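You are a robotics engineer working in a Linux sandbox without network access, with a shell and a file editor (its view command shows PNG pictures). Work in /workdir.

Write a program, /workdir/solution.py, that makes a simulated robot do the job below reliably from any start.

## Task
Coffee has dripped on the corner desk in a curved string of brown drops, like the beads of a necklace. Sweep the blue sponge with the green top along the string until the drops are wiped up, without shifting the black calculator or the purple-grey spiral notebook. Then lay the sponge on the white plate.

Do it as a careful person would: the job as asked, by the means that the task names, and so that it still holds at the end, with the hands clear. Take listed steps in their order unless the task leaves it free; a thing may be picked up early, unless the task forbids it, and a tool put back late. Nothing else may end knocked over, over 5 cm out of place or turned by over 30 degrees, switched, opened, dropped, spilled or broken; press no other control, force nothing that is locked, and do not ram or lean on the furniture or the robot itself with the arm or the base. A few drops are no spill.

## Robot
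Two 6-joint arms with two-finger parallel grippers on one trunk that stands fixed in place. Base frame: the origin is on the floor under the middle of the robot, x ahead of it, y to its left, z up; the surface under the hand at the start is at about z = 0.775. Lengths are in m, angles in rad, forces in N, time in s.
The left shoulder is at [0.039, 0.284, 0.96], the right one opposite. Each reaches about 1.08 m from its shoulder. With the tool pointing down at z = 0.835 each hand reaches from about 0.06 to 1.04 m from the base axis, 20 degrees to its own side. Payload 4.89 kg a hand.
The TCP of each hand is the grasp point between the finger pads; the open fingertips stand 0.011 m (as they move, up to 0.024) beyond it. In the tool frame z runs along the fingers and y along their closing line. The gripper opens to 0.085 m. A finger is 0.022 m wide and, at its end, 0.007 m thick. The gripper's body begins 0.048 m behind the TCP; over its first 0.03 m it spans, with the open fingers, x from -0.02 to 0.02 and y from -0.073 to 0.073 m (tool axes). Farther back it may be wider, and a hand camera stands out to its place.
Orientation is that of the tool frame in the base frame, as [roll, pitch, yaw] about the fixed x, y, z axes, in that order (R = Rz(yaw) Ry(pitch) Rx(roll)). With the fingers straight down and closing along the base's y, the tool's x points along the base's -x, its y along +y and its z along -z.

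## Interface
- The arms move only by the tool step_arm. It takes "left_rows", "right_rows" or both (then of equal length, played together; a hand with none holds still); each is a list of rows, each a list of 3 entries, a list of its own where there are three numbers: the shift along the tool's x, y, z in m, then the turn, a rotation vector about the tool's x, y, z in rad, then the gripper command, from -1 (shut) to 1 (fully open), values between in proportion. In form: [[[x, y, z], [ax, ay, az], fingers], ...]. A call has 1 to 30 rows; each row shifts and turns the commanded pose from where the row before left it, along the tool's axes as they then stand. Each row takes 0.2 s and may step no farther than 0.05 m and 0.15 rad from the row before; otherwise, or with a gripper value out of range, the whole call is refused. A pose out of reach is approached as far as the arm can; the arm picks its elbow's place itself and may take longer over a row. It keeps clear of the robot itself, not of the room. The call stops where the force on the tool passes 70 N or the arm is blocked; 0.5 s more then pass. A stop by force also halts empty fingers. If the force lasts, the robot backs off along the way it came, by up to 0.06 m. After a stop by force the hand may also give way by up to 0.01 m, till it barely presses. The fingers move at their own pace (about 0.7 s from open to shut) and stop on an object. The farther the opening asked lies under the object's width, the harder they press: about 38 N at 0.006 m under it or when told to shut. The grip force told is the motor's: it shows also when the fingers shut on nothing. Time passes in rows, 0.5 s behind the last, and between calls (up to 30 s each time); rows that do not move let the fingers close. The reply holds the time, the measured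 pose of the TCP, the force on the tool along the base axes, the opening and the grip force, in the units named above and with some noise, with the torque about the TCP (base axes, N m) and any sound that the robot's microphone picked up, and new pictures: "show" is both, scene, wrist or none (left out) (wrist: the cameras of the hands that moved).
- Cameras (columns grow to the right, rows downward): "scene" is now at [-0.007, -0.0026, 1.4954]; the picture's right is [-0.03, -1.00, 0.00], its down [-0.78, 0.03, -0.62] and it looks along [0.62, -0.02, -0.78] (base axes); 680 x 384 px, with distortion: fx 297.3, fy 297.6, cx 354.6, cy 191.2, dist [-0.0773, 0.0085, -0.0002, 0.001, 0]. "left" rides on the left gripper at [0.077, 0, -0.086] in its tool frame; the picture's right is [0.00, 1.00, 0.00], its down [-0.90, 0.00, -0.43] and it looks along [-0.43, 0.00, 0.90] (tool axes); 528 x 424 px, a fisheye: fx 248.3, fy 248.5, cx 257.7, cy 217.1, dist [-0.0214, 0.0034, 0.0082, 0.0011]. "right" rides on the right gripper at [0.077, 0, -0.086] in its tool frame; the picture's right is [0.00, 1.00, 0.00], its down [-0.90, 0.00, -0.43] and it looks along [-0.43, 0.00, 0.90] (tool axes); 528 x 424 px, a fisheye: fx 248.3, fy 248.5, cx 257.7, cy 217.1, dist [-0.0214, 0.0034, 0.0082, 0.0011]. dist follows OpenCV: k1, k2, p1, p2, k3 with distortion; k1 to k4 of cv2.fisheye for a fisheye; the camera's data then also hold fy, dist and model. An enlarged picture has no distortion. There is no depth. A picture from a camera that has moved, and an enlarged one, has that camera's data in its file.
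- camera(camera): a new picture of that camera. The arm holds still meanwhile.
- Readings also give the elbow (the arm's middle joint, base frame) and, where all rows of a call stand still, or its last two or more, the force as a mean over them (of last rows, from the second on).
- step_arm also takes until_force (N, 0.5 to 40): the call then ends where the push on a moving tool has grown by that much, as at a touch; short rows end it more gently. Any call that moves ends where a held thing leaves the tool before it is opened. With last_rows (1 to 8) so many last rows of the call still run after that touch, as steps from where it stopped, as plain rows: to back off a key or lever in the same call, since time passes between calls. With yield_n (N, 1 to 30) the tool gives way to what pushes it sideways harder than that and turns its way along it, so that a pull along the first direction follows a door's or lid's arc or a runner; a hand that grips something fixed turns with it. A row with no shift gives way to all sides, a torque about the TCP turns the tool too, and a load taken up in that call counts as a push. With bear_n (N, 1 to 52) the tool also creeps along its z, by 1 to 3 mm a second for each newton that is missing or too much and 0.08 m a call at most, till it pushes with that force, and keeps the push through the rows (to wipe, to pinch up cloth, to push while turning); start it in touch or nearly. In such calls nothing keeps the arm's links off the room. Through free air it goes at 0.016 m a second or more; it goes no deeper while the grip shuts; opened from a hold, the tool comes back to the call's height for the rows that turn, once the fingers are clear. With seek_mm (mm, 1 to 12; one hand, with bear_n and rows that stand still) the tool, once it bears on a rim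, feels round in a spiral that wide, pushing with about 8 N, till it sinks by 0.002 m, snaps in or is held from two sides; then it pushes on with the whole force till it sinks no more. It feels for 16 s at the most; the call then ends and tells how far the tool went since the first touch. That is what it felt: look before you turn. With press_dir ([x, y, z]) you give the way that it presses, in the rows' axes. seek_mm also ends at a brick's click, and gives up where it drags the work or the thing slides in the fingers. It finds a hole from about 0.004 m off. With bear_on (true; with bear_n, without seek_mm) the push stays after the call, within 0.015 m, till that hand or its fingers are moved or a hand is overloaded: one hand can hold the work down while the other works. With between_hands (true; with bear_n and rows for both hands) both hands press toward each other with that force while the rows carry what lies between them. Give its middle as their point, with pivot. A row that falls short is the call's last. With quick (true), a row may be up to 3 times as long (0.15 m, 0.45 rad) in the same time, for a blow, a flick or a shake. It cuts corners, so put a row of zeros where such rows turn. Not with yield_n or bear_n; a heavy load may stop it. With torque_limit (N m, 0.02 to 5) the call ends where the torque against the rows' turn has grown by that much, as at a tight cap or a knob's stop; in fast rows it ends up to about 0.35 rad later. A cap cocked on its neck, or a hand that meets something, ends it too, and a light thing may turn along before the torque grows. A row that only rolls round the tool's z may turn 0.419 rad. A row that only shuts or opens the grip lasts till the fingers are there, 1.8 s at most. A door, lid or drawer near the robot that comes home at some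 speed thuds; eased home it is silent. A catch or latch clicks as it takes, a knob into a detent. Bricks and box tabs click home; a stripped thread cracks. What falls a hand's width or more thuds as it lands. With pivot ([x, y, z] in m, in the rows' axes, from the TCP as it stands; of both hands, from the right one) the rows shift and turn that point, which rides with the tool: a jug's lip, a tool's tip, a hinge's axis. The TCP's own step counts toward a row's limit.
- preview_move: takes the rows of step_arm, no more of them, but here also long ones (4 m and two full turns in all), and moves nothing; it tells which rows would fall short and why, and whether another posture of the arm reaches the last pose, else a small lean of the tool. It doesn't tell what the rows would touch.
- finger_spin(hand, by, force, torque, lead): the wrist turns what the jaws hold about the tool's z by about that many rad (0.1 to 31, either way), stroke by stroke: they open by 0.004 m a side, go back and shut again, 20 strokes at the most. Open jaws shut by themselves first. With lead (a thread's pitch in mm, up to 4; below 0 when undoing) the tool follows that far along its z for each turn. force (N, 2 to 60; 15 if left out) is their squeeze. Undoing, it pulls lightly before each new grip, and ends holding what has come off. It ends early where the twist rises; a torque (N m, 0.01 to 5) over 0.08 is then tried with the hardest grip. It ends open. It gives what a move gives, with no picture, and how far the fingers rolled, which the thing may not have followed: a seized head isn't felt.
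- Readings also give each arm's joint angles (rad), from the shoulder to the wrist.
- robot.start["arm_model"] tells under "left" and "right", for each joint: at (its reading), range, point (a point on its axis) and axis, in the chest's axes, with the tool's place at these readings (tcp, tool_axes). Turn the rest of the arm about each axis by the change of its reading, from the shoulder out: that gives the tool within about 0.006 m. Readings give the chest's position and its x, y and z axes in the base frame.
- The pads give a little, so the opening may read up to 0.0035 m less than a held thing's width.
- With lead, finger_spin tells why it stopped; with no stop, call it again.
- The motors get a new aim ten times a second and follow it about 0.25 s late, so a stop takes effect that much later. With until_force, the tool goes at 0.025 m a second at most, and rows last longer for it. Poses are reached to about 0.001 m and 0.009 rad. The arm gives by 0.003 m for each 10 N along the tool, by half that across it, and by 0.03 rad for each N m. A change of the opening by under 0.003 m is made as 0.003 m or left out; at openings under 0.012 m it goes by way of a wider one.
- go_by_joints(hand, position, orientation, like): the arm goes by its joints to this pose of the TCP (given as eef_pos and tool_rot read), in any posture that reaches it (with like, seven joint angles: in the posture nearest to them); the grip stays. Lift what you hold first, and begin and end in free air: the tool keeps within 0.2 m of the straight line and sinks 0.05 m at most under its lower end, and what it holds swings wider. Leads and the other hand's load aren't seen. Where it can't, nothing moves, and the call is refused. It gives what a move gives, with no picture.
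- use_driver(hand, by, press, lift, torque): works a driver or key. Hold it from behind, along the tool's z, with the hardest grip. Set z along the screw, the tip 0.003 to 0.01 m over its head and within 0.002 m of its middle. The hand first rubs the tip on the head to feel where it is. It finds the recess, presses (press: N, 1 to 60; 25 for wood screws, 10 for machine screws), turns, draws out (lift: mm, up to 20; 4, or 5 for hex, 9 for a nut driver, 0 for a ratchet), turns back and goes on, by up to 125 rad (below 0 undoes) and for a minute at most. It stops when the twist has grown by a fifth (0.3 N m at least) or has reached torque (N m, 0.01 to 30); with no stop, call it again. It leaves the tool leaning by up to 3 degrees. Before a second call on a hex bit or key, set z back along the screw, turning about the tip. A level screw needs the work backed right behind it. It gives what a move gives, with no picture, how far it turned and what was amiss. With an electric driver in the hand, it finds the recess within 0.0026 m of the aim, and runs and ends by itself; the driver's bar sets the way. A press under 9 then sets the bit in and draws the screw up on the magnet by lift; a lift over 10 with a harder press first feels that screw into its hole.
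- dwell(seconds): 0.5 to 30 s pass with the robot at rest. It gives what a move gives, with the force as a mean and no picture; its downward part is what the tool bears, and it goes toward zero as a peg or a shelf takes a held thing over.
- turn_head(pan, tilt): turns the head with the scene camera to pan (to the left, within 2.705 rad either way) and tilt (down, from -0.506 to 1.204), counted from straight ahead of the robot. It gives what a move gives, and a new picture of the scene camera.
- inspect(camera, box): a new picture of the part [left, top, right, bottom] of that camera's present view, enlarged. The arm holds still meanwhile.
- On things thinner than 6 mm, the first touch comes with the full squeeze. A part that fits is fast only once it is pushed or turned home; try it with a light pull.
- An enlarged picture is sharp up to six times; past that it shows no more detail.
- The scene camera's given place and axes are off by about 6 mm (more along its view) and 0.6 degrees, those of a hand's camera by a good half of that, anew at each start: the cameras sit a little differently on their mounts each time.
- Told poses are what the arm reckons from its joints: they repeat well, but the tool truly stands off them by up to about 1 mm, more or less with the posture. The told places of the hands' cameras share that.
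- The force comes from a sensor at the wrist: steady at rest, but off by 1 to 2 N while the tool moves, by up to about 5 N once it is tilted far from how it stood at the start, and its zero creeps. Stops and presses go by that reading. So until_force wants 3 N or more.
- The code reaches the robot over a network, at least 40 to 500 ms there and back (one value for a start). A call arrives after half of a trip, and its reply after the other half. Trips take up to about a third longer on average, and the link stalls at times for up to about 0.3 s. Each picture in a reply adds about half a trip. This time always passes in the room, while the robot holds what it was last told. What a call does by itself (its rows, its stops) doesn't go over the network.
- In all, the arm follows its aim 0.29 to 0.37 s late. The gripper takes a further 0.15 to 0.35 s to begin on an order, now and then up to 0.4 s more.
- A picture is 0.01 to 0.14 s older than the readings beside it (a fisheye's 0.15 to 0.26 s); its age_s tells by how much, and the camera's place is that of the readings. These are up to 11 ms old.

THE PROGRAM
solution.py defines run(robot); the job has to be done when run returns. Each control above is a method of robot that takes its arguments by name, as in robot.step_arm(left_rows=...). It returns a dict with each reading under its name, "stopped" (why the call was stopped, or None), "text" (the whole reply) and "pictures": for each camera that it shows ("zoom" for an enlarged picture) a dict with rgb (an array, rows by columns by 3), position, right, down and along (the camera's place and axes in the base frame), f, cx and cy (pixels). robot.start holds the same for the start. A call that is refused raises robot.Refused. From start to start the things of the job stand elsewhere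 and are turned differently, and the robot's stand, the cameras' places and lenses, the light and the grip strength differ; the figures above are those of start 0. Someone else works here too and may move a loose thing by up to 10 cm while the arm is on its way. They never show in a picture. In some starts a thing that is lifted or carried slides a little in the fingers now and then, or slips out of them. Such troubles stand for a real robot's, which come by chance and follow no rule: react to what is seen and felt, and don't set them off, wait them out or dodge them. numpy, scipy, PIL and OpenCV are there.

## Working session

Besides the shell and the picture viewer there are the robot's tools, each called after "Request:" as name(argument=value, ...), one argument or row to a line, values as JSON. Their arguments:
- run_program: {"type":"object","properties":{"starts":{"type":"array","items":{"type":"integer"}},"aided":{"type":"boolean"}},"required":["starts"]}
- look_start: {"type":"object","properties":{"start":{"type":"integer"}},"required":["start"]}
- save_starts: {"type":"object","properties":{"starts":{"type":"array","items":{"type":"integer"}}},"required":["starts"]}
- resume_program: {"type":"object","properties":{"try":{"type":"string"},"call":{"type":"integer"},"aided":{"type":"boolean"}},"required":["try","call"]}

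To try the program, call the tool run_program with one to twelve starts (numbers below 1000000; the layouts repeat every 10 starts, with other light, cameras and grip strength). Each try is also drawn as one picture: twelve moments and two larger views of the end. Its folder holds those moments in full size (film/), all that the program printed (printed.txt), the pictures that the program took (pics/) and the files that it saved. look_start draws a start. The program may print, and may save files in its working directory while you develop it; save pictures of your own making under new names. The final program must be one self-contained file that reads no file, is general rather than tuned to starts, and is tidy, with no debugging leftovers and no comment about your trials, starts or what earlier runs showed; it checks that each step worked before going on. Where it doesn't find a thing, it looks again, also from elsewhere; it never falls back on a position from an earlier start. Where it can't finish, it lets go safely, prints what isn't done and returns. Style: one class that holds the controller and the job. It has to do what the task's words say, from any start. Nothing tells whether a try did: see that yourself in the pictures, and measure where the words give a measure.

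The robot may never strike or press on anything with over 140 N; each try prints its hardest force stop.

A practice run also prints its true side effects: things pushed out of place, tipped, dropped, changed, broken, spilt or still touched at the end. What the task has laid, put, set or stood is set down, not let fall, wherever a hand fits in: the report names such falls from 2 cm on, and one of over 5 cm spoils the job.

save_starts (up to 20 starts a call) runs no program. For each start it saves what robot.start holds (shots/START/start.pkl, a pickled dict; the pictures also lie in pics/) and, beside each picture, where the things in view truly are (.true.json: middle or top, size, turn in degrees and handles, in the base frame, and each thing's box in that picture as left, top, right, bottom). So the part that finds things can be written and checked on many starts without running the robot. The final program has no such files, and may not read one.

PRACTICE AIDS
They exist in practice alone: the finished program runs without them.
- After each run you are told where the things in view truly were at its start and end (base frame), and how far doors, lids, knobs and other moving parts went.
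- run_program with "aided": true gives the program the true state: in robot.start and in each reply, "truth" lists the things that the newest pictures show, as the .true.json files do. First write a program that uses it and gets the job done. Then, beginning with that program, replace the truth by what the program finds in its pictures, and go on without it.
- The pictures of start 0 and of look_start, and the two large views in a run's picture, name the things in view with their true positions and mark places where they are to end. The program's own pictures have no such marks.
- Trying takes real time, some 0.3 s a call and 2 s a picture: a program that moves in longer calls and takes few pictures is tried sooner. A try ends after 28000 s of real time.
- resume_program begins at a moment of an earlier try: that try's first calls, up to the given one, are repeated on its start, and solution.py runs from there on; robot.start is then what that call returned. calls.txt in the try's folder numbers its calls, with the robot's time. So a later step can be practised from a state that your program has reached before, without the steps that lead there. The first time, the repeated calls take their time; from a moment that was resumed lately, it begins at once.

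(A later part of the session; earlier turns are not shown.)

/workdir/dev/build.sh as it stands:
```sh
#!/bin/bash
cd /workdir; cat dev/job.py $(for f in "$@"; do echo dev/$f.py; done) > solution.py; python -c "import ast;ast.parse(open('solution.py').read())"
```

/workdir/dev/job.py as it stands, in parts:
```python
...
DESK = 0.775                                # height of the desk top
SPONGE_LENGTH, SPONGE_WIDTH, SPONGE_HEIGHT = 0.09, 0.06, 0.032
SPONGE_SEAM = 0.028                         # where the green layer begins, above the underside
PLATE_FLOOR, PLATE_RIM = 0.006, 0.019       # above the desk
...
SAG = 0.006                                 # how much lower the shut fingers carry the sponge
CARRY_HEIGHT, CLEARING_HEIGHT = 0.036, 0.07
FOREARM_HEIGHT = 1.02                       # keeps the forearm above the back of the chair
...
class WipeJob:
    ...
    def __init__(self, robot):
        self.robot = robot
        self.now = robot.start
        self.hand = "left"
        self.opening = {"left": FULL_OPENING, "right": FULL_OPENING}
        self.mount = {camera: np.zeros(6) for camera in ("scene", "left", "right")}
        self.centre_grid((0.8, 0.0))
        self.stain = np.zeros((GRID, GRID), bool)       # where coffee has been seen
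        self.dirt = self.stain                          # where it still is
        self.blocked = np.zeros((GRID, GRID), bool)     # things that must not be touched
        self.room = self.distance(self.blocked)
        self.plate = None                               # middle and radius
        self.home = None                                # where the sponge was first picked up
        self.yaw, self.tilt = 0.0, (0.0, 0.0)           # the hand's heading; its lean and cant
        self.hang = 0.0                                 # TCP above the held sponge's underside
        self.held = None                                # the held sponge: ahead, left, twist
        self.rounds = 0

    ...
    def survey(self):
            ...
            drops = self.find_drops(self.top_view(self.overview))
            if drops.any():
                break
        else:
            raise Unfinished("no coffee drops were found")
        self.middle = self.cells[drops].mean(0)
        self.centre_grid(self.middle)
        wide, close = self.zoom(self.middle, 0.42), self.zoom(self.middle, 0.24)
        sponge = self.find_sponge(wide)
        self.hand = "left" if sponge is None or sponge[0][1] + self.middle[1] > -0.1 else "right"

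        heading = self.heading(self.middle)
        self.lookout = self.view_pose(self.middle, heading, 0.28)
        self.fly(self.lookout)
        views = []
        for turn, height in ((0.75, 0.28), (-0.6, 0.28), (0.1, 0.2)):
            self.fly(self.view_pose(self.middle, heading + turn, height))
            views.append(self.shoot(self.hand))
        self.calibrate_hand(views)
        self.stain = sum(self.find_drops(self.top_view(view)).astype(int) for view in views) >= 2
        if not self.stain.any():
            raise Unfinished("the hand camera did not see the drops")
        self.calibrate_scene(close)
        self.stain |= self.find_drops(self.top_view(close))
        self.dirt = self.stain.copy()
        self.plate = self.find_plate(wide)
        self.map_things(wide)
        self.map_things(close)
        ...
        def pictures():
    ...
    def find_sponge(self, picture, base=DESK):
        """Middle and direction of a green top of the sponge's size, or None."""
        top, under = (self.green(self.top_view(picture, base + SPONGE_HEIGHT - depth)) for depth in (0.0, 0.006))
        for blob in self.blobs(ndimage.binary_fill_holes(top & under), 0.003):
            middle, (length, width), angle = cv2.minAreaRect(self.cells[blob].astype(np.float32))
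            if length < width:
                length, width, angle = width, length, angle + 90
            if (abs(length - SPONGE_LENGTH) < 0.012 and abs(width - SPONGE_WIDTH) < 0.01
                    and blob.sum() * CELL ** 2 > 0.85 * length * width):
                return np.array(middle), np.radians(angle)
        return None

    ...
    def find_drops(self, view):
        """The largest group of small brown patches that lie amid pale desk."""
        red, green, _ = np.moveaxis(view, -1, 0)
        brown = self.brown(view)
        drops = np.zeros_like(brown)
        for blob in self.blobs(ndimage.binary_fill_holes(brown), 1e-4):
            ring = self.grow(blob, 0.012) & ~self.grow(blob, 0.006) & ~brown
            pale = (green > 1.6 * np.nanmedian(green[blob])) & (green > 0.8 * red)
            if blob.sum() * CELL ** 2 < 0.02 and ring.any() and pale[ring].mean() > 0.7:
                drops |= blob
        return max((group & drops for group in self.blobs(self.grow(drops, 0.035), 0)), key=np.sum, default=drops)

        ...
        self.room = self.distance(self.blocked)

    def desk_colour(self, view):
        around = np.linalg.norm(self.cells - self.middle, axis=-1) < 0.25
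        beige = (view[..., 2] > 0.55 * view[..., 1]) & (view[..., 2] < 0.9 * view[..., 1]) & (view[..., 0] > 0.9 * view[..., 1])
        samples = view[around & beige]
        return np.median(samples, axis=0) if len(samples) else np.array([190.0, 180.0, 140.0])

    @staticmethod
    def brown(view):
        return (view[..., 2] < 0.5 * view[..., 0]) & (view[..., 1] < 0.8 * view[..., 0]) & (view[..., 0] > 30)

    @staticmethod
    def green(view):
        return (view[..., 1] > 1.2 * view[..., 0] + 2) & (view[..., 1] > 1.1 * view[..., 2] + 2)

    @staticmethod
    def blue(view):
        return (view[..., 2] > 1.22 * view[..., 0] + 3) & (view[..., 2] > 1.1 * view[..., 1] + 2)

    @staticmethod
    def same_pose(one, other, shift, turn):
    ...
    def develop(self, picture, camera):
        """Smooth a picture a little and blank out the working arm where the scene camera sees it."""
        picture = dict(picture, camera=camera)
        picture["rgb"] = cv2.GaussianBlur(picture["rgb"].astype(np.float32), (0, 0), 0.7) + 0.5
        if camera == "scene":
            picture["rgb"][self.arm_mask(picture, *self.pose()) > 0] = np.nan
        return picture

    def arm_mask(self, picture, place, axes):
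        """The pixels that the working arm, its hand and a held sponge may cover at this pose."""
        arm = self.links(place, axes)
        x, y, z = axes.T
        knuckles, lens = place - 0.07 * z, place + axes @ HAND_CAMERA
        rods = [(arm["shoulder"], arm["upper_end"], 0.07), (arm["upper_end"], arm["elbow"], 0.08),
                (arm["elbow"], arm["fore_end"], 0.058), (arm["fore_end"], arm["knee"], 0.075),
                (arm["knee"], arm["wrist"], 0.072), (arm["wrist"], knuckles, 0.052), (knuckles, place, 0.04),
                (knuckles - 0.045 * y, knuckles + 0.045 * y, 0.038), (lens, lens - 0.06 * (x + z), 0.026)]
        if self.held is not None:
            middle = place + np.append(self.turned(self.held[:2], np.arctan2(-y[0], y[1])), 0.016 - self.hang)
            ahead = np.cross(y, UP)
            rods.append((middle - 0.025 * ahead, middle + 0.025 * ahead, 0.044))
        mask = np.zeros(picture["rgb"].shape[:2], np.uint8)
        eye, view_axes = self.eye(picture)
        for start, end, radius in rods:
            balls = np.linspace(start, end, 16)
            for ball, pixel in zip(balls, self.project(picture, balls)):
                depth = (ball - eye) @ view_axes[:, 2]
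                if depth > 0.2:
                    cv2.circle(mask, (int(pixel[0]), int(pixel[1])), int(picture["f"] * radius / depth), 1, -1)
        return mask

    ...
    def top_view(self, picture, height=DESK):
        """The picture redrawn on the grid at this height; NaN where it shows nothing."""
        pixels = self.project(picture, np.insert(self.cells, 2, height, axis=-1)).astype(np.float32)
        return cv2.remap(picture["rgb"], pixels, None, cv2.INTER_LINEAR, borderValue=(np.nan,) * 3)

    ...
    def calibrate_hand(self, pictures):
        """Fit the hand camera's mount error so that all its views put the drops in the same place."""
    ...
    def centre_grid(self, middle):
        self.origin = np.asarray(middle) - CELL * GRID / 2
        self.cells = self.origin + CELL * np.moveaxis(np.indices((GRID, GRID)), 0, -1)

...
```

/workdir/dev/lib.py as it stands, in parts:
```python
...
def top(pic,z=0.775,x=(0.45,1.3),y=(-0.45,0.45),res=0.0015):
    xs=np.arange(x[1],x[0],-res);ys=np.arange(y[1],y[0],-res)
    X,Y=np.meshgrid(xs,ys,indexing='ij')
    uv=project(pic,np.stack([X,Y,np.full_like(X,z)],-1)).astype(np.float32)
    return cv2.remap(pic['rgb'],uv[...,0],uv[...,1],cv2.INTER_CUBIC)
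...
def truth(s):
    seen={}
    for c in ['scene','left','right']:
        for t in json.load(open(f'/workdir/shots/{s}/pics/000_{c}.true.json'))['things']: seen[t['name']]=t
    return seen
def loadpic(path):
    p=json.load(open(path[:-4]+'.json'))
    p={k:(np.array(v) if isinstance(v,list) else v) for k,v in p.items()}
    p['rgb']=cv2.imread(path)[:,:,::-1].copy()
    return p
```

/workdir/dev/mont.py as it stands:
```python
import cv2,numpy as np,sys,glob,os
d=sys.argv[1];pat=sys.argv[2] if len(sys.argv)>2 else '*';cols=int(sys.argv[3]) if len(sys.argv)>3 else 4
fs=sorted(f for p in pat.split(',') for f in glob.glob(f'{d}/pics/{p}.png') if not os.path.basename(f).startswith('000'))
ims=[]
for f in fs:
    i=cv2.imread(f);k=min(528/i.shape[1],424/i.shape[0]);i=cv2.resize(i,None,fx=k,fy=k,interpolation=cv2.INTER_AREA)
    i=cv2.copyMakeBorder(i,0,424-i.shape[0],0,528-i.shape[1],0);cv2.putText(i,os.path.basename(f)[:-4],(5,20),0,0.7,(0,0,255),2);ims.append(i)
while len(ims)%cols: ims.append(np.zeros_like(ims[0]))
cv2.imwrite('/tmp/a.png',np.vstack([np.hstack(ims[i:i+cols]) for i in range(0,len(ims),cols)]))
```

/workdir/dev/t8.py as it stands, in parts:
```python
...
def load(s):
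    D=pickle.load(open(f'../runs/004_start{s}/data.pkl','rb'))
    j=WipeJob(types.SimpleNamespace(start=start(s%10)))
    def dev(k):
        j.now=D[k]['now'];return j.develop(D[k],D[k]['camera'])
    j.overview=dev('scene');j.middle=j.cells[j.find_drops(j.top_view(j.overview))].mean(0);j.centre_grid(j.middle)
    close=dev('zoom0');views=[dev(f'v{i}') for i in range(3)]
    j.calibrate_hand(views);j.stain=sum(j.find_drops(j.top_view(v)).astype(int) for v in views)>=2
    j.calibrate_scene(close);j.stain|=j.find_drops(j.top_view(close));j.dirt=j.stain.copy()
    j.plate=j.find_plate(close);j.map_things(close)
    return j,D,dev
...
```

```bash
cd /workdir/runs; head -42 006_start36/log.txt | cut -c1-170; echo; head -24 006_start38/log.txt | cut -c1-170; ls 006_start36/pics/*png | head -32 | xargs -n1 basename | tr '\n' ' '; echo;  ls 006_start38/pics/*png | head -26 | xargs -n1 basename | tr '\n' ' '
```

```text
[6] sponge scene [0.7666, 0.1936, 0.9098]
[18] plate scene [0.6149, -0.074, 0.0994]
[18] sponge left [0.7657, 0.193, 0.9167]
[18] sponge left [0.7657, 0.193, 0.9167]
[18] grasp [0.7635, 0.1902, 0.806] 0.9167 (0.3, 0)
[23] sponge left [0.7626, 0.1933, 0.9273]
[23] grasp [0.7605, 0.1905, 0.806] 0.9273 (0.3, 0)
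[28] gauge [0.0004, -0.0022, 0.0002] z 0.8057 F [1.0, -0.2, 0.5] 0.0 0.0805
[30] gauge [0.0009, -0.001, -0.0114] z 0.8082 F [0.4, -1.3, 3.7] 7.6 0.0445
[34] gauge [-0.0012, -0.0012, -0.0186] z 0.8793 F [0.8, 0.8, -0.7] 5.3 0.0439
[34] plate scene [0.6145, -0.0741, 0.0992]
[34] dirt scene 3783
[34] plan 27 [[0.8856, 0.1149, -0.9813], [0.8331, 0.1194, -0.9463], [0.7864, 0.0952, -0.4213], [0.7737, 0.0443, -0.4213]] [0.0424, 0.0318]
[39] gauge [-0.0005, -0.0016, -0.054] z 0.8465 F [0.4, 0.2, -0.5] 5.4 0.0439
[43] move True None [-0.0004, -0.0006, -0.0036] F [-0.4, 0.6, 4.0]
[43] gauge [0.0009, -0.0013, -0.0154] z 0.8091 F [-0.4, 0.6, 4.0] 7.4 0.0445
[44] move True None [0.0003, -0.0002, -0.0004] F [-0.4, 0.9, 3.9]
[44] gauge [0.0013, -0.0016, -0.0141] z 0.8087 F [-0.4, 0.9, 3.9] 7.0 0.0445
[51] move True None [0.0, 0.0017, -0.0028] F [-0.3, 3.9, 5.4]
[51] gauge [0.0011, -0.002, -0.0418] z 0.8059 F [-0.3, 3.9, 5.4] 7.2 0.0445
[58] move True None [-0.0013, -0.0017, -0.0007] F [-4.3, 0.7, 5.9]
[58] gauge [0.0015, -0.0016, 0.0074] z 0.8052 F [-4.3, 0.7, 5.9] 7.6 0.0445
[64] move True None [0.001, 0.0019, 0.0001] F [0.3, 4.0, 5.7]
[64] gauge [0.0013, -0.0009, -0.0788] z 0.8053 F [0.3, 4.0, 5.7] 6.8 0.0445
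[71] move True None [-0.0011, -0.0013, -0.0002] F [-3.8, 0.8, 5.8]
[74] gauge None z 0.8452 F [0.9, 0.1, -0.3] 4.6 0.0439
[78] move False stopped in row 8 (left hand): the force on the tool changed by as much as was asked; the commanded pose now lies on the row's line, as far along as the to
[83] sponge left [0.8909, 0.1094, 2.5269]
[83] sponge left [0.8909, 0.1094, 2.5269]
[83] grasp [0.888, 0.1114, 0.806] -0.6147 (0.3, 0)
[84] sponge left [0.8889, 0.1106, 2.5213]
[84] grasp [0.886, 0.1126, 0.806] -0.6202 (0.3, 0)
[88] gauge [-0.0003, 0.001, -0.0018] z 0.8057 F [0.8, 0.8, 0.5] 0.0 0.0799
[91] gauge [0.0007, -0.0005, -0.0105] z 0.8081 F [-0.4, 0.7, 3.6] 6.8 0.0448
[94] gauge None z 0.8461 F [1.0, 0.4, -0.6] 5.6 0.0439
[99] move False stopped in row 8 (left hand): the force on the tool changed by as much as was asked; the commanded pose now lies on the row's line, as far along as the to
[103] sponge left [0.891, 0.1107, 2.5269]
[103] sponge left [0.891, 0.1107, 2.5269]
[103] grasp [0.8881, 0.1128, 0.806] -0.6147 (0.3, 0)
[104] sponge left [0.8898, 0.1108, 2.5213]
[104] grasp [0.8869, 0.1129, 0.806] -0.6203 (0.3, 0)
[109] gauge [0.0003, 0.0007, 0.0162] z 0.806 F [0.7, 0.4, 0.2] 0.1 0.0805

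[6] sponge scene [0.9055, 0.1538, 2.0503]
[17] plate scene [0.6608, -0.2293, 0.1008]
[17] sponge left [0.9046, 0.1447, 2.0344]
[17] sponge left [0.9046, 0.1447, 2.0344]
[17] grasp [0.903, 0.1479, 0.806] -1.1071 (0.3, 0)
[20] sponge left [0.9033, 0.1452, 2.0344]
[20] grasp [0.9017, 0.1483, 0.806] -1.1071 (0.3, 0)
[26] gauge [0.0005, -0.0081, 0.015] z 0.8058 F [-1.6, -0.1, -0.3] 0.0 0.0803
[28] gauge [0.0006, -0.0065, 0.083] z 0.8083 F [-1.8, 0.1, 3.8] 8.1 0.0431
[30] gauge [-0.0017, -0.0027, 0.0771] z 0.8455 F [0.4, -0.2, 0.1] 5.2 0.0428
[30] plate scene [0.6605, -0.2296, 0.1006]
[30] dirt scene 3911
[30] plan 27 [[0.9261, 0.007, -0.9575], [0.8718, 0.0115, -1.0275], [0.8214, -0.013, -0.5375], [0.8086, -0.0648, -0.5025]] [0.0395, 0.0515]
[34] gauge [0.0001, -0.0015, 0.0052] z 0.8482 F [-0.3, 0.3, -0.5] 6.5 0.0428
[38] move True None [0.0003, 0.0, -0.0037] F [-0.9, -1.3, 4.1]
[38] gauge [0.0003, -0.004, 0.0403] z 0.809 F [-0.9, -1.3, 4.1] 7.7 0.0431
[39] move True None [0.0003, -0.0002, -0.0001] F [-1.1, -1.1, 4.2]
[39] gauge [0.0005, -0.0018, 0.0022] z 0.8089 F [-1.1, -1.1, 4.2] 7.9 0.0431
[45] move True None [-0.0005, 0.0026, -0.0029] F [-1.3, 4.1, 5.6]
[45] gauge None z 0.806 F [-1.3, 4.1, 5.6] 8.2 0.0431
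[51] move True None [0.0001, -0.0018, -0.005] F [-0.9, -0.6, -0.4]
[51] sponge left [0.8176, -0.1021, 2.6387]
[51] sponge left [0.8176, -0.1021, 2.6387]
[51] grasp [0.8145, -0.1004, 0.806] -0.5028 (0.3, 0)
000_left.png 000_right.png 000_scene.png 004_scene.png 005_scene.png 006_zoom.png 007_zoom.png 011_left.png 013_left.png 016_left.png 017_left.png 019_left.png 023_left.png 026_left.png 028_left.png 029_zoom.png 030_zoom.png 033_left.png 036_left.png 039_left.png 042_left.png 045_left.png 048_left.png 052_left.png 058_left.png 061_left.png 064_left.png 067_left.png 069_left.png 076_left.png 078_left.png 082_left.png 
000_left.png 000_right.png 000_scene.png 003_scene.png 004_scene.png 005_zoom.png 006_zoom.png 010_left.png 012_left.png 015_left.png 016_left.png 018_left.png 022_left.png 025_left.png 027_left.png 028_zoom.png 029_zoom.png 032_left.png 035_left.png 038_left.png 041_left.png 046_left.png 048_left.png 052_left.png 055_left.png 057_left.png 
```

```bash
cd /workdir/dev; python mont.py ../runs/006_start36 '048*,052*,069*' 3; cp /tmp/a.png /tmp/b.png; python mont.py ../runs/006_start38 '022*,041*,052*' 3; python -c "
import cv2,numpy as np
cv2.imwrite('/tmp/a.png',np.vstack([cv2.imread('/tmp/b.png'),cv2.imread('/tmp/a.png')]))"
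```

```text
(no output)
```

View /tmp/a.png

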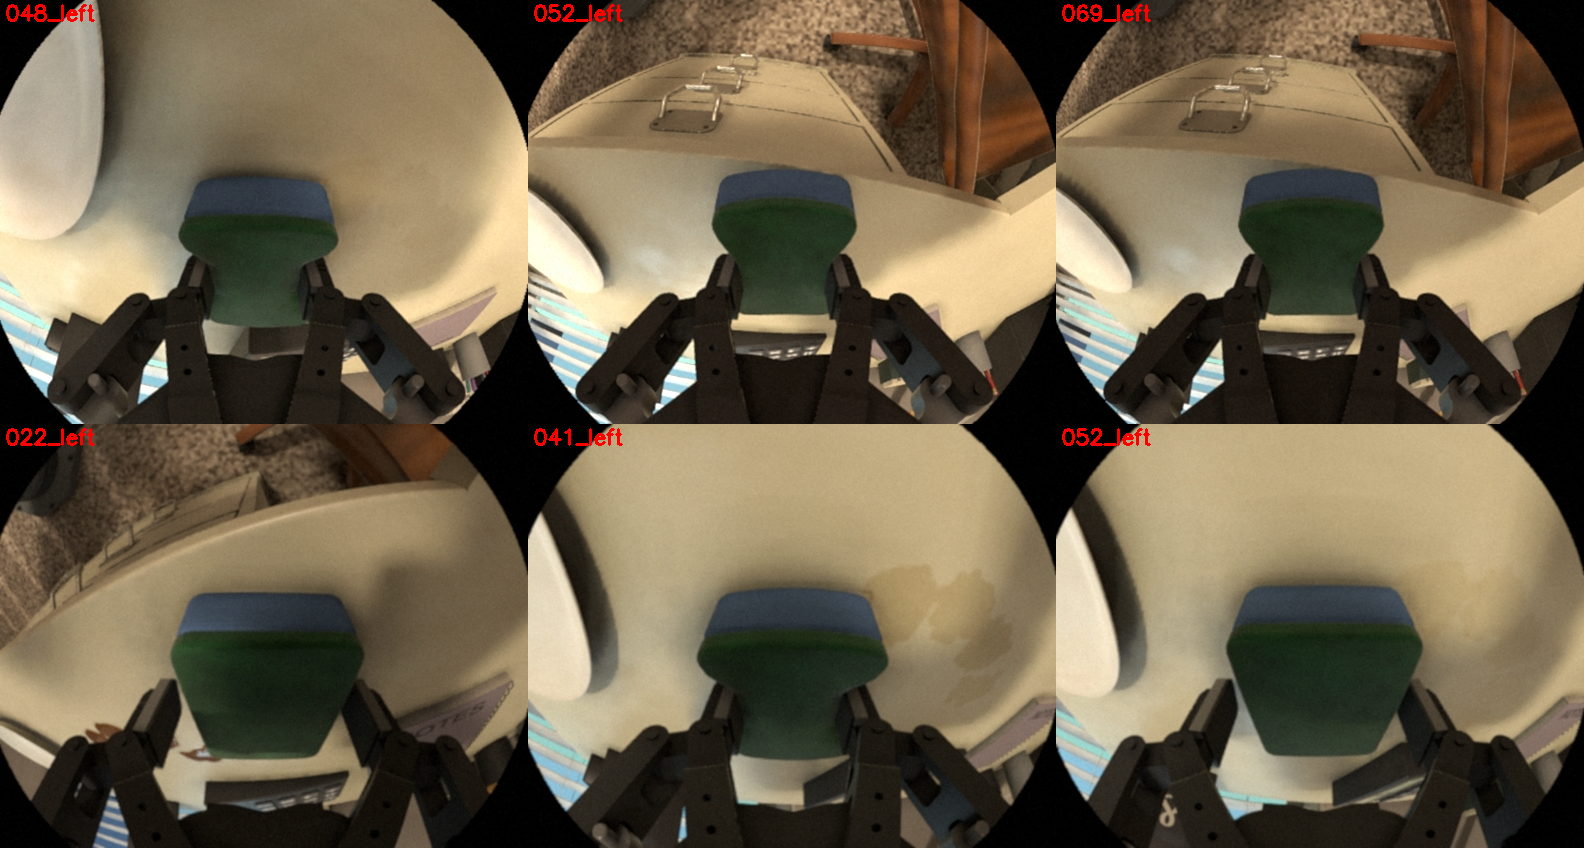

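```bash
cd /workdir/dev; cat > t11.py <<'E'
from lib import *
from job import *
import glob,types,sys
# colour statistics of the held sponge, raw and relative to the desk
def wrist_pics(run):
    for f in sorted(glob.glob(run+'/pics/*_left.png')):
        p=loadpic(f)
        if p['position'][2]<0.93: yield f,p
for run in sorted(glob.glob('../runs/00[456]_start*')):
    B=[];G=[];Dk=[]
    for f,p in list(wrist_pics(run))[:12]:
        im=cv2.GaussianBlur(p['rgb'].astype(np.float32),(0,0),0.7)+0.5
        col=im[150:300,225:290]
        k=np.argmax(np.median(col[...,2]/col[...,0],axis=1)[:70]*np.median(col[...,2]/col[...,1],axis=1)[:70])
        B.append(col[k-2:k+3].reshape(-1,3));G.append(im[235:290,235:280].reshape(-1,3))
        r,g,b=np.moveaxis(im,-1,0);be=(b>0.55*g)&(b<0.9*g)&(r>0.9*g)&(g>70);Dk.append(np.median(im[be],0))
    if not B: continue
    q=lambda a:np.round(np.percentile(a,(2,50,98)),2)
    d=np.array(Dk);b=np.vstack(B);g=np.vstack(G)
    print(run[-2:],'desk r/g',q(d[:,0]/d[:,1])[1],'b/g',q(d[:,2]/d[:,1])[1],'| blue r/g',q(b[:,0]/b[:,1]),'b/g',q(b[:,2]/b[:,1]),'g',q(b[:,1])[0],'| green r/g',q(g[:,0]/g[:,1]),'b/g',q(g[:,2]/g[:,1]),'g',q(g[:,1])[0])
E
python t11.py
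```

```text
20 desk r/g 1.08 b/g 0.82 | blue r/g [0.76 0.79 0.82] b/g [1.25 1.31 1.35] g 54.81 | green r/g [0.61 0.69 0.77] b/g [0.6  0.68 0.75] g 39.66
21 desk r/g 1.14 b/g 0.8 | blue r/g [0.79 0.83 0.92] b/g [1.16 1.29 1.35] g 23.47 | green r/g [0.6  0.69 0.78] b/g [0.54 0.67 0.79] g 30.03
22 desk r/g 1.08 b/g 0.78 | blue r/g [0.78 0.8  0.81] b/g [1.18 1.23 1.25] g 53.24 | green r/g [0.61 0.68 0.74] b/g [0.56 0.62 0.74] g 30.06
23 desk r/g 1.12 b/g 0.77 | blue r/g [0.69 0.74 0.83] b/g [1.16 1.25 1.32] g 41.74 | green r/g [0.56 0.64 0.75] b/g [0.53 0.63 0.73] g 35.06
24 desk r/g 1.06 b/g 0.82 | blue r/g [0.73 0.76 0.78] b/g [1.24 1.3  1.33] g 42.84 | green r/g [0.57 0.66 0.72] b/g [0.59 0.66 0.73] g 34.07
25 desk r/g 1.09 b/g 0.78 | blue r/g [0.73 0.76 0.83] b/g [1.15 1.24 1.28] g 57.67 | green r/g [0.62 0.68 0.77] b/g [0.57 0.63 0.74] g 32.28
26 desk r/g 1.09 b/g 0.8 | blue r/g [0.67 0.72 0.84] b/g [1.2  1.36 1.44] g 53.01 | green r/g [0.61 0.68 0.77] b/g [0.58 0.66 0.75] g 40.34
27 desk r/g 1.11 b/g 0.78 | blue r/g [0.79 0.81 0.83] b/g [1.18 1.23 1.26] g 49.01 | green r/g [0.61 0.7  0.8 ] b/g [0.55 0.62 0.74] g 30.89
28 desk r/g 1.14 b/g 0.79 | blue r/g [0.78 0.82 0.85] b/g [1.18 1.23 1.28] g 38.42 | green r/g [0.56 0.66 0.76] b/g [0.56 0.65 0.75] g 31.23
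29 desk r/g 1.06 b/g 0.83 | blue r/g [0.74 0.76 0.79] b/g [1.24 1.32 1.35] g 77.37 | green r/g [0.6  0.67 0.73] b/g [0.65 0.7  0.78] g 48.41
30 desk r/g 1.11 b/g 0.76 | blue r/g [0.75 0.82 0.86] b/g [1.14 1.2  1.29] g 39.51 | green r/g [0.59 0.67 0.77] b/g [0.53 0.64 0.74] g 31.69
34 desk r/g 1.11 b/g 0.82 | blue r/g [0.75 0.82 0.86] b/g [1.17 1.29 1.37] g 34.93 | green r/g [0.61 0.69 0.78] b/g [0.58 0.68 0.78] g 30.62
35 desk r/g 1.09 b/g 0.82 | blue r/g [0.75 0.8  0.83] b/g [1.12 1.27 1.34] g 60.33 | green r/g [0.64 0.7  0.78] b/g [0.62 0.7  0.77] g 43.98
31 desk r/g 1.12 b/g 0.78 | blue r/g [0.76 0.82 0.86] b/g [1.16 1.24 1.3 ] g 23.86 | green r/g [0.6  0.7  0.79] b/g [0.51 0.66 0.76] g 30.27
32 desk r/g 1.1 b/g 0.76 | blue r/g [0.79 0.81 0.84] b/g [1.15 1.21 1.24] g 45.88 | green r/g [0.6  0.68 0.79] b/g [0.52 0.64 0.74] g 31.05
33 desk r/g 1.08 b/g 0.78 | blue r/g [0.69 0.8  0.82] b/g [1.15 1.22 1.36] g 39.93 | green r/g [0.57 0.65 0.75] b/g [0.55 0.67 0.75] g 34.1
36 desk r/g 1.15 b/g 0.76 | blue r/g [0.71 0.86 0.9 ] b/g [1.12 1.17 1.38] g 44.5 | green r/g [0.63 0.72 0.81] b/g [0.56 0.64 0.72] g 36.46
37 desk r/g 1.13 b/g 0.76 | blue r/g [0.81 0.84 0.86] b/g [1.15 1.21 1.24] g 43.89 | green r/g [0.63 0.71 0.77] b/g [0.57 0.64 0.71] g 36.36
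38 desk r/g 1.11 b/g 0.75 | blue r/g [0.82 0.85 0.88] b/g [1.09 1.15 1.21] g 44.29 | green r/g [0.58 0.67 0.77] b/g [0.51 0.63 0.72] g 26.1
39 desk r/g 1.07 b/g 0.82 | blue r/g [0.73 0.79 0.8 ] b/g [1.24 1.29 1.36] g 46.4 | green r/g [0.51 0.65 0.7 ] b/g [0.51 0.71 0.78] g 34.63
40 desk r/g 1.1 b/g 0.8 | blue r/g [0.77 0.81 0.84] b/g [1.2  1.25 1.31] g 46.67 | green r/g [0.6  0.69 0.76] b/g [0.57 0.67 0.74] g 36.93
44 desk r/g 0.98 b/g 0.84 | blue r/g [0.67 0.71 0.73] b/g [1.26 1.34 1.4 ] g 47.99 | green r/g [0.51 0.6  0.66] b/g [0.6  0.7  0.78] g 37.67
45 desk r/g 1.05 b/g 0.8 | blue r/g [0.7  0.75 0.78] b/g [1.14 1.26 1.34] g 39.94 | green r/g [0.57 0.64 0.71] b/g [0.59 0.66 0.75] g 30.49
```

```bash
cd /workdir/dev; cat > t12.py <<'E'
from lib import *
import glob,sys
# class masks on balanced wrist pictures
ims=[]
runs=sorted(glob.glob('../runs/00[456]_start*'))
rng=np.random.default_rng(int(sys.argv[1]))
for run in runs:
    fs=[(f,loadpic(f)) for f in sorted(glob.glob(run+'/pics/*_left.png'))[1:]]
    hi=[p for f,p in fs if abs(p['position'][2]-1.055)<0.01][0]
    T=truth(int(run[-1]));v=top(hi,x=(0.65,1.0),y=(-0.15,0.15)).astype(float)+0.5
    r,g,b=np.moveaxis(v,-1,0);be=(b>0.55*g)&(b<0.95*g)&(r>0.85*g)&(r<1.3*g)&(g>70);d=np.median(v[be],0);d/=d[1]
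    lo=[p for f,p in fs if p['position'][2]<0.93]
    p=lo[rng.integers(len(lo))]
    im=(cv2.GaussianBlur(p['rgb'].astype(np.float32),(0,0),0.7)+0.5)/d
    r,g,b=np.moveaxis(im,-1,0)
    sp=r<0.86*g-1
    o=im.copy()*0.8;o[sp&(b<1.15*g)]=(0,255,0);o[sp&(b>=1.15*g)]=(0,0,255)
    ims.append(o[100:360,110:410,::-1].clip(0,255).astype(np.uint8))
while len(ims)%6: ims.append(ims[0]*0)
cv2.imwrite('/tmp/a.png',np.vstack([np.hstack(ims[i:i+6]) for i in range(0,len(ims),6)]))
E
python t12.py 0
```

```text
(no output)
```

View /tmp/a.png

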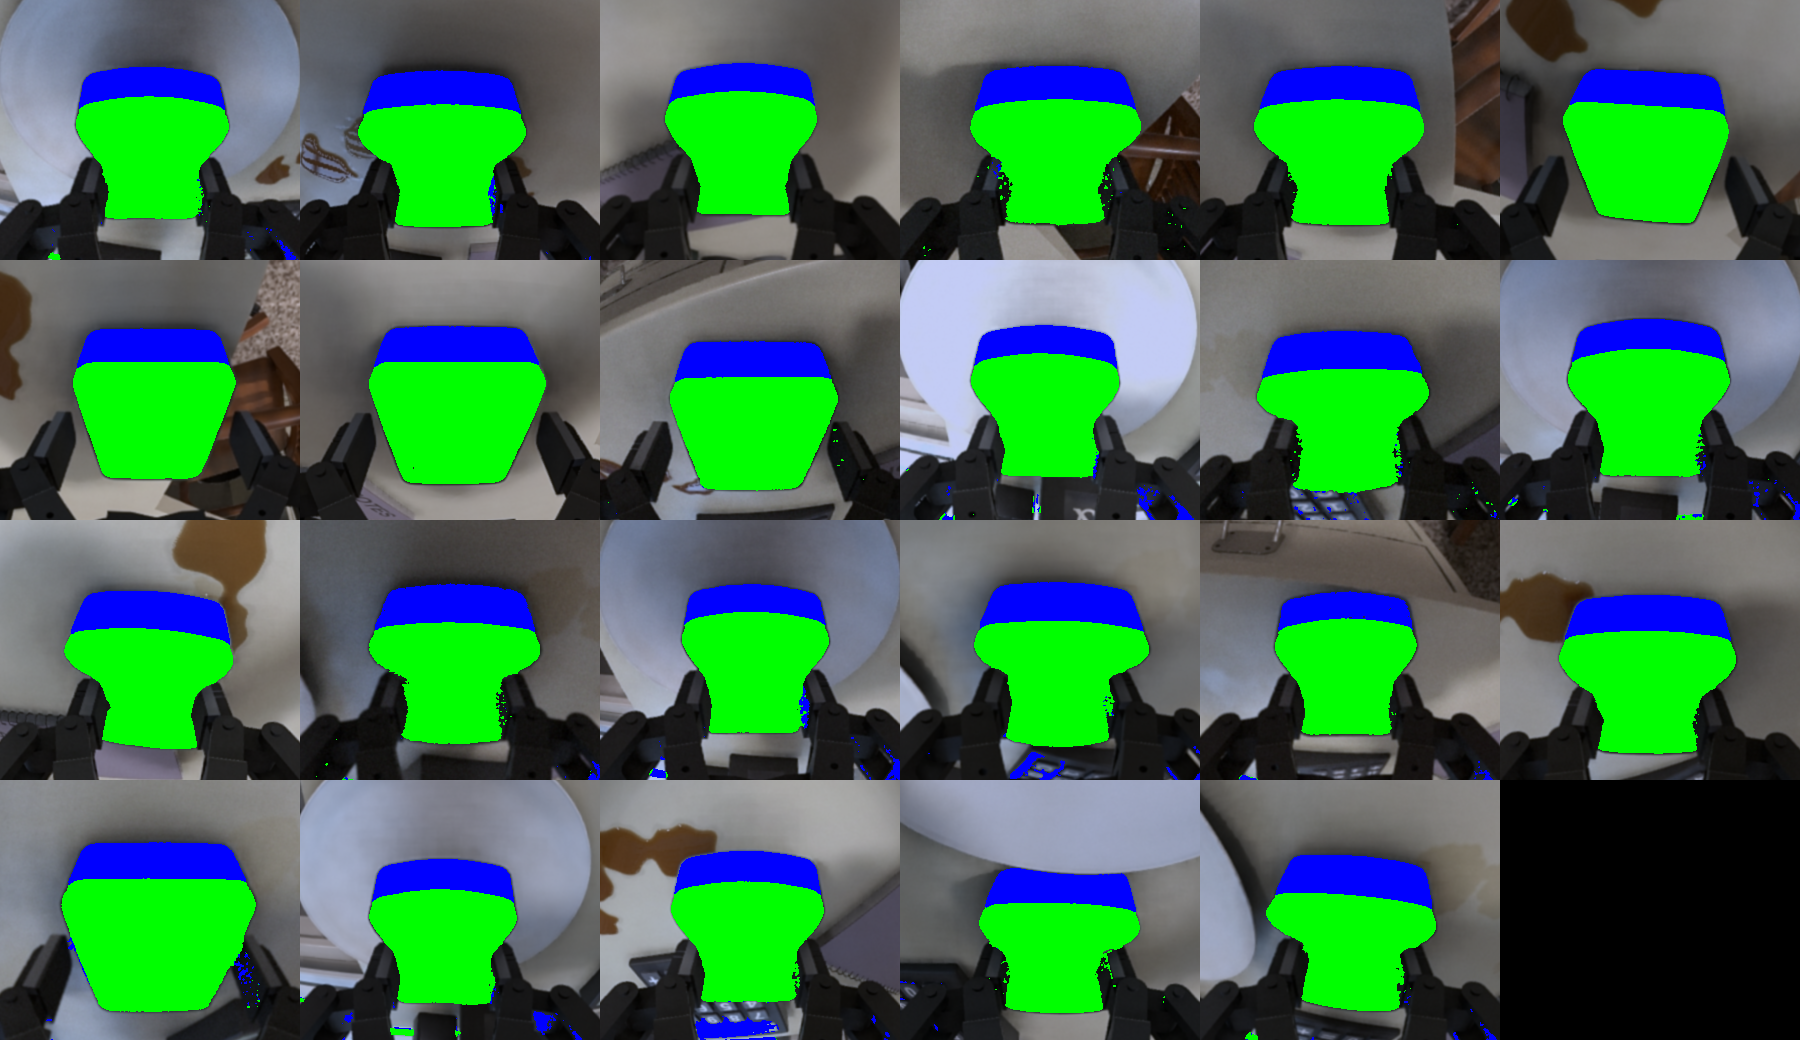

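```bash
cd /workdir/dev; python - <<'E'
s=open('job.py').read()
def rep(a,b):
    global s
    assert s.count(a)==1,(a,s.count(a))
    s=s.replace(a,b)
rep("CARRY_HEIGHT, CLEARING_HEIGHT = 0.036, 0.07","CARRY_HEIGHT, CLEARING_HEIGHT = 0.034, 0.047")
rep("SPONGE_LENGTH, SPONGE_WIDTH, SPONGE_HEIGHT =","DESK_TINT = np.array([1.1, 1.0, 0.79])      # its beige, the first guess for the white balance\nSPONGE_LENGTH, SPONGE_WIDTH, SPONGE_HEIGHT =")
rep("""        self.centre_grid((0.8, 0.0))
""","""        self.tint = {camera: DESK_TINT for camera in self.mount}
        self.centre_grid((0.8, 0.0))
""")
rep("""        sponge = self.find_sponge(wide)
""","""        self.balance(close, wide)
        sponge = self.find_sponge(wide)
""")
rep("""        self.calibrate_hand(views)
""","""        self.balance(*views)
        self.calibrate_hand(views)
""")
rep("""        picture["rgb"] = cv2.GaussianBlur(picture["rgb"].astype(np.float32), (0, 0), 0.7) + 0.5
""","""        smooth = cv2.GaussianBlur(picture["rgb"].astype(np.float32), (0, 0), 0.7) + 0.5
        picture["rgb"] = (smooth / self.tint[camera]).astype(np.float32)
""")
rep('''"""Smooth a picture a little and blank out the working arm where the scene camera sees it."""''','''"""Smooth and white-balance a picture, and blank out the working arm where the scene camera sees it."""''')
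rep("""    def arm_mask(self, picture, place, axes):
""",'''    def balance(self, *pictures):
        """Set the white balance of one camera, and of these pictures from it, so that the desk is grey."""
        desk = np.mean([self.desk_colour(self.top_view(picture)) for picture in pictures], axis=0)
        camera = pictures[0]["camera"]
        self.tint[camera] = self.tint[camera] * desk / desk[1]
        for picture in pictures:
            picture["rgb"] /= desk / desk[1]

    def arm_mask(self, picture, place, axes):
''')
a=s.index("    def desk_colour(self, view):");b=s.index("    @staticmethod\n    def same_pose")
s=s[:a]+'''    def desk_colour(self, view):
        red, green, blue = np.moveaxis(view, -1, 0)
        grey = (np.abs(red / green - 1) < 0.2) & (np.abs(blue / green - 0.95) < 0.2)
        samples = view[grey & (np.linalg.norm(self.cells - self.middle, axis=-1) < 0.25)]
        return np.median(samples, axis=0) if len(samples) else np.full(3, 180.0)

    @staticmethod
    def brown(view):
        return (view[..., 2] < 0.68 * view[..., 0]) & (view[..., 1] < 0.87 * view[..., 0]) & (view[..., 0] > 27)

    @staticmethod
    def green(view):
        return (view[..., 0] < 0.84 * view[..., 1] - 1) & (view[..., 2] < 1.15 * view[..., 1])

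    @staticmethod
    def blue(view):
        return (view[..., 0] < 0.86 * view[..., 1] - 1) & (view[..., 2] >= 1.15 * view[..., 1])

'''+s[b:]
rep("(green > 0.8 * red)","(green > 0.86 * red)")
open('job.py','w').write(s)
s=open('t8.py').read()
rep("    j.calibrate_hand(views);","    j.balance(close);j.balance(*views);j.calibrate_hand(views);")
open('t8.py','w').write(s)
E
python t8.py | sed 's/np.float64//g' | cut -c1-230
```

```text
20 sponge [-0.4 -1.2] [-0.3 -2.3] [-0.1 -1.8] [ 0.  -2.1] [-0.4 -1.2]
  grasp 0.46 (0.3, 0) down (-4.3, -0.1, -0.01) shut (-4.6, -0.5, 0.01) lift (-6.5, -0.6, -0.03) press (-4.9, -0.3, -0.0) 
  plate [ 3.1  1.2 99.2] [ 3.3  1.2 99.3] [ 3.1  1.4 99.3] [ 2.5  1.2 98.9] [ 2.3  0.5 99.3] [ 2.8  1.4 99.1]
  plan 27 0.8 [18.8  9.8] [-1.03 -0.99 -0.61 -0.61]
21 sponge [1.6 0.1] None [ 3.6 -0.4] [1.9 0.2] [1.6 0.1]
  grasp -0.59 (0.3, 0) down (-2.7, -0.3, -0.01) shut (-3.7, 0.1, -0.01) lift (-4.0, 0.6, 0.01) press (-4.0, -0.3, -0.01) 
  plate [  1.1  -2.2 100.4] [  1.2  -2.2 100.4] [  1.1  -2.2 100.4] [  0.8  -2.  100.2] [  2.5  -2.7 101.1] [  1.2  -2.2 100.4]
  plan 27 0.8 [36.1 45.3] [-1.03 -0.99 -0.47 -0.47]
22 sponge [-4.3 -2.4] None [-2.3 -1.7] [-3.2 -3.3] [-1.   0.4]
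  grasp 0.06 (0.3, 0) down (-3.8, 0.2, -0.01) shut (-4.7, 0.2, -0.01) lift (-6.9, -0.3, -0.01) press (-4.8, 0.3, -0.01) 
  plate [ 2.9  1.2 98.6] [ 2.9  1.2 98.6] [ 2.9  1.2 98.7] [ 3.7  1.6 99.3] [ 0.2  0.8 97.8] [ 3.1  1.2 98.7]
  plan 27 0.8 [95.6  9.8] [-0.9  -0.87 -0.48 -0.48]
23 sponge [-3.  -0.1] [-0.9 -1. ] None [-1.  -1.3] [-0.2 -1.7]
  grasp 1.29 (0.3, 0) down (-4.9, 0.2, 0.02) shut (-4.5, -0.2, 0.0) lift (-6.1, -0.1, 0.03) press (-4.3, 0.4, 0.02) 
  plate [  2.4  -1.2 100.4] [  2.4  -1.2 100.4] [  2.4  -1.3 100.4] [  1.9  -1.  100.2] [  1.5   0.4 100.3] [  2.3  -1.1 100.4]
  plan 27 0.9 [71.7 37.3] [-1.01 -0.97 -0.45 -0.45]
24 sponge [-2.   0.4] [-0.8 -0.8] None [-0.8  0.1] [-1.2 -1.4]
  grasp 0.46 (0.3, 0) down (-4.2, -1.1, 0.0) shut (-4.9, -0.4, -0.02) lift (-6.2, -0.2, -0.01) press (-4.4, -0.5, -0.01) 
  plate [  0.6  -0.2 100.1] [  0.6  -0.2 100.2] [  0.6  -0.2 100.1] [-0.3 -0.3 99.6] [  0.3   0.6 100.3] [  0.5  -0.2 100.1]
  plan 27 0.9 [19.1 -1.1] [-0.9  -0.86 -0.2   0.75]
25 sponge [-3.2 -1.5] [-2.  -1.8] [-1.3 -1.8] [-1.9 -1.9] [-1.7 -2. ]
  grasp 0.98 (0.3, -0.08) down (-4.8, 0.9, 0.0) shut (-4.7, 1.0, -0.0) lift (-8.6, -0.1, -0.04) press (-5.2, 0.3, -0.01) 
  plate [ 1.1  0.9 99.5] [ 1.1  0.9 99.4] [ 1.1  0.9 99.5] [ 0.6  1.3 99.2] [-0.7  0.5 98.2] [ 1.1  0.9 99.5]
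  plan 27 0.9 [10.   8.5] [ 0.39  0.39 -0.31 -0.31]
26 sponge [ 0.  -1.7] [ 0.3 -2.6] None None [-1.1 -1.5]
  grasp 0.93 (0.3, 0) down (-5.2, -0.6, 0.01) shut (-5.5, -0.4, 0.0) lift (-6.4, -0.8, -0.01) press (-5.9, -0.6, -0.02) 
  plate [ 3.3  1.2 98.7] [ 3.3  1.2 98.7] [ 3.3  1.2 98.7] [ 3.4  1.5 99. ] [-1.   0.4 97.3] [ 3.3  1.3 98.7]
  plan 27 0.9 [43.8 31.8] [-0.83 -0.79 -0.41 -0.41]
27 sponge [-1.3  0.1] [-1.3 -2.4] [-0.8 -1.8] [-1.3 -2.2] [-1.6 -1.6]
  grasp 0.54 (0.3, 0) down (-4.5, -0.9, -0.01) shut (-5.6, -0.4, 0.01) lift (-6.6, -0.6, 0.0) press (-5.6, -0.8, -0.0) 
  plate [-0.5  0.3 99.6] [-0.5  0.3 99.6] [-0.5  0.3 99.6] [-1.2  0.6 99.1] [-0.4  0.3 99. ] [-0.6  0.3 99.5]
  plan 27 0.9 [103.   53.6] [-1.01 -0.98 -0.45 -0.45]
28 sponge [-1.2  0.1] [-0.2 -1.9] [ 0.3 -0.6] [-0.3 -1.7] [-0.6  1.9]
  grasp -1.11 (0.3, 0) down (-5.7, 0.5, 0.02) shut (-5.8, 0.9, 0.02) lift (-7.3, 0.9, 0.02) press (-6.3, 0.3, -0.0) 
  plate [ 1.   2.3 99.4] [ 0.9  2.3 99.4] [ 1.1  2.3 99.3] [ 0.8  2.3 99.3] [ 0.9  0.4 99.9] [ 1.   2.3 99.4]
  plan 27 0.8 [39.9 57.1] [-0.94 -0.91 -0.52 -0.52]
29 sponge [-1.7 -1.7] [-0.3 -2.8] [-1.1 -2.2] [-0.5 -2.6] [-1.3 -1.2]
  grasp 0.84 (0.3, 0) down (-6.2, -0.8, -0.01) shut (-6.0, -0.5, -0.02) lift (-8.5, -1.2, -0.02) press (-7.4, -0.2, -0.02) 
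  plate [ 2.7  2.9 98.6] [ 2.7  2.8 98.6] [ 2.6  2.9 98.6] [ 1.8  3.1 98.1] [-1.4  0.5 97.5] [ 2.6  3.  98.6]
  plan 27 0.8 [24.1 68.5] [-0.99 -0.96 -0.43 -0.43]
```

```bash
cd /workdir/dev; python - <<'E'
s=open('job.py').read()
def rep(a,b):
    global s
    assert s.count(a)==1,(a,s.count(a))
    s=s.replace(a,b)
rep("SPONGE_SEAM = 0.028","SPONGE_SEAM = 0.022")
rep("(self.green(self.top_view(picture, base + SPONGE_HEIGHT - depth)) for depth in (0.0, 0.006))","(self.green(self.top_view(picture, base + height)) for height in (SPONGE_HEIGHT, SPONGE_SEAM))")
open('job.py','w').write(s)
E
python t8.py | sed 's/np.float64//g' | grep -E 'sponge|grasp'| cut -c1-230
```

```text
20 sponge [ 1.9 -0.6] [-0.1 -1.1] [-0.3 -1.5] [ 0.  -1.4] [ 0.5 -0.8]
  grasp 0.46 (0.3, 0) down (1.1, -0.2, -0.02) shut (0.8, -0.6, 0.01) lift (-1.6, -0.4, -0.01) press (0.3, -0.1, -0.01) 
21 sponge [4.2 0.6] None [4.2 0.9] [3.2 2.1] [ 2.5 -0.5]
  grasp -0.59 (0.3, 0) down (2.6, -0.2, -0.0) shut (1.3, -0.1, -0.01) lift (0.6, 0.2, -0.01) press (1.0, -0.6, -0.0) 
22 sponge [-1.9 -1.9] None [-1.6 -0.8] [-1.7 -1.6] [0.1 0.5]
  grasp 0.05 (0.3, 0) down (1.0, -0.3, -0.0) shut (0.1, -0.2, -0.02) lift (-2.5, -0.2, -0.02) press (0.1, 0.4, -0.01) 
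23 sponge [-0.7  0.1] [-0.6  0.2] None [-0.5  0.2] [-0.2 -0.5]
  grasp 1.3 (0.3, 0) down (0.1, 0.3, 0.01) shut (0.3, 0.2, 0.01) lift (-1.5, 0.4, 0.03) press (0.5, -0.1, 0.0) 
24 sponge [0.1 0.7] [-0.6 -0.3] None [-0.5  1.1] [-0.3 -0.5]
  grasp 0.48 (0.3, 0) down (0.9, -0.8, 0.01) shut (-0.1, -0.5, -0.02) lift (-1.8, -0.3, 0.0) press (0.6, -0.5, -0.01) 
25 sponge [-0.9 -1.6] [-1.2 -0.9] [-0.9 -1.6] [-0.8 -1.1] [-1.1 -1.2]
  grasp 0.98 (0.3, -0.08) down (0.5, -0.1, -0.01) shut (0.1, 0.2, -0.01) lift (-4.1, -0.7, -0.04) press (-0.1, -0.0, -0.0) 
26 sponge [ 1.9 -1.2] [ 0.3 -2.4] None None [-0.5 -0.7]
  grasp 0.93 (0.3, 0) down (-0.2, -0.6, 0.01) shut (-0.9, -0.1, 0.01) lift (-1.9, -0.5, 0.02) press (-1.1, 0.0, 0.0) 
27 sponge [1.1 0.6] [-0.3 -1.4] [ 0.1 -1.2] [ 0.1 -0.9] [-0.7 -1.1]
  grasp 0.54 (0.3, 0) down (0.4, 0.0, -0.0) shut (-0.8, -0.0, 0.01) lift (-2.2, -0.6, 0.0) press (-0.9, -0.7, -0.0) 
28 sponge [1.2 0.6] [ 1.  -0.6] [ 1.  -0.5] [ 1.2 -0.9] [-0.2  1. ]
  grasp -1.11 (0.3, 0) down (-0.1, 0.3, 0.01) shut (-0.6, 1.1, 0.02) lift (-2.4, 0.7, 0.0) press (-0.8, 0.3, -0.0) 
29 sponge [ 0.7 -1. ] [ 0.4 -1.9] [-0.7 -1.8] [ 0.3 -1.7] [-0.5 -0.4]
  grasp 0.84 (0.3, 0) down (-0.8, -1.2, 0.0) shut (-1.0, -0.6, 0.0) lift (-3.6, -1.3, -0.01) press (-2.2, -0.6, -0.01) 
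```

```bash
cd /workdir/dev; cat > rep.py <<'E'
# per run: the drops before, the last wrist look from above, and its brownness magnified (full scale = 0.15)
from lib import *
import glob,sys
from scipy import ndimage
tiles=[]
for run in sorted(r for a in sys.argv[1:] for r in glob.glob(f'../runs/{a}*')):
    fs=[loadpic(f) for f in sorted(glob.glob(run+'/pics/*_left.png'))[1:]]
    hi=[p for p in fs if abs(p['position'][2]-1.055)<0.004]
    a=hi[0];b=[p for p in hi[2:] if np.linalg.norm(p['position'][:2]-a['position'][:2])<0.2][-1:] or [fs[-1]]
    v=top(a,x=(0.6,1.05),y=(-0.2,0.25)).astype(float);m=(v[...,2]<0.45*v[...,0])&(v[...,1]<0.78*v[...,0])&(v[...,0]>50)
    m=ndimage.binary_opening(m,iterations=3);l,n=ndimage.label(ndimage.binary_dilation(m,iterations=10))
    c=np.array(ndimage.center_of_mass(m,l,range(1,n+1)));sz=ndimage.sum(m,l,range(1,n+1));k=np.argmax(sz/(1+(np.linalg.norm(c-150,axis=1)/80)**4))
    cx,cy=1.05-0.0015*c[k,0],0.25-0.0015*c[k,1]
    T=lambda p:top(p,x=(cx-0.11,cx+0.1295),y=(cy-0.125,cy+0.0945),res=0.001)[:240,:220]
    A,B=T(a),T(b[0]);f=cv2.GaussianBlur(B.astype(np.float32),(0,0),1.5)+5;t=np.log(f[...,0]/f[...,2]);t=t-cv2.medianBlur((t*200+60).clip(0,255).astype(np.uint8),61)/200+0.3
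    E=np.repeat((128-t/0.15*128).clip(0,255).astype(np.uint8)[...,None],3,2)
    im=np.hstack([A,B,E])[...,::-1].copy();cv2.putText(im,run.split('start')[1],(3,18),0,0.6,(0,0,255),2);tiles.append(im)
while len(tiles)%3: tiles.append(tiles[0]*0)
cv2.imwrite('/tmp/a.png',np.vstack([np.hstack(tiles[i:i+3]) for i in range(0,len(tiles),3)]))
E
python rep.py 005 006; ./build.sh logger
```

```text
(no output)
```

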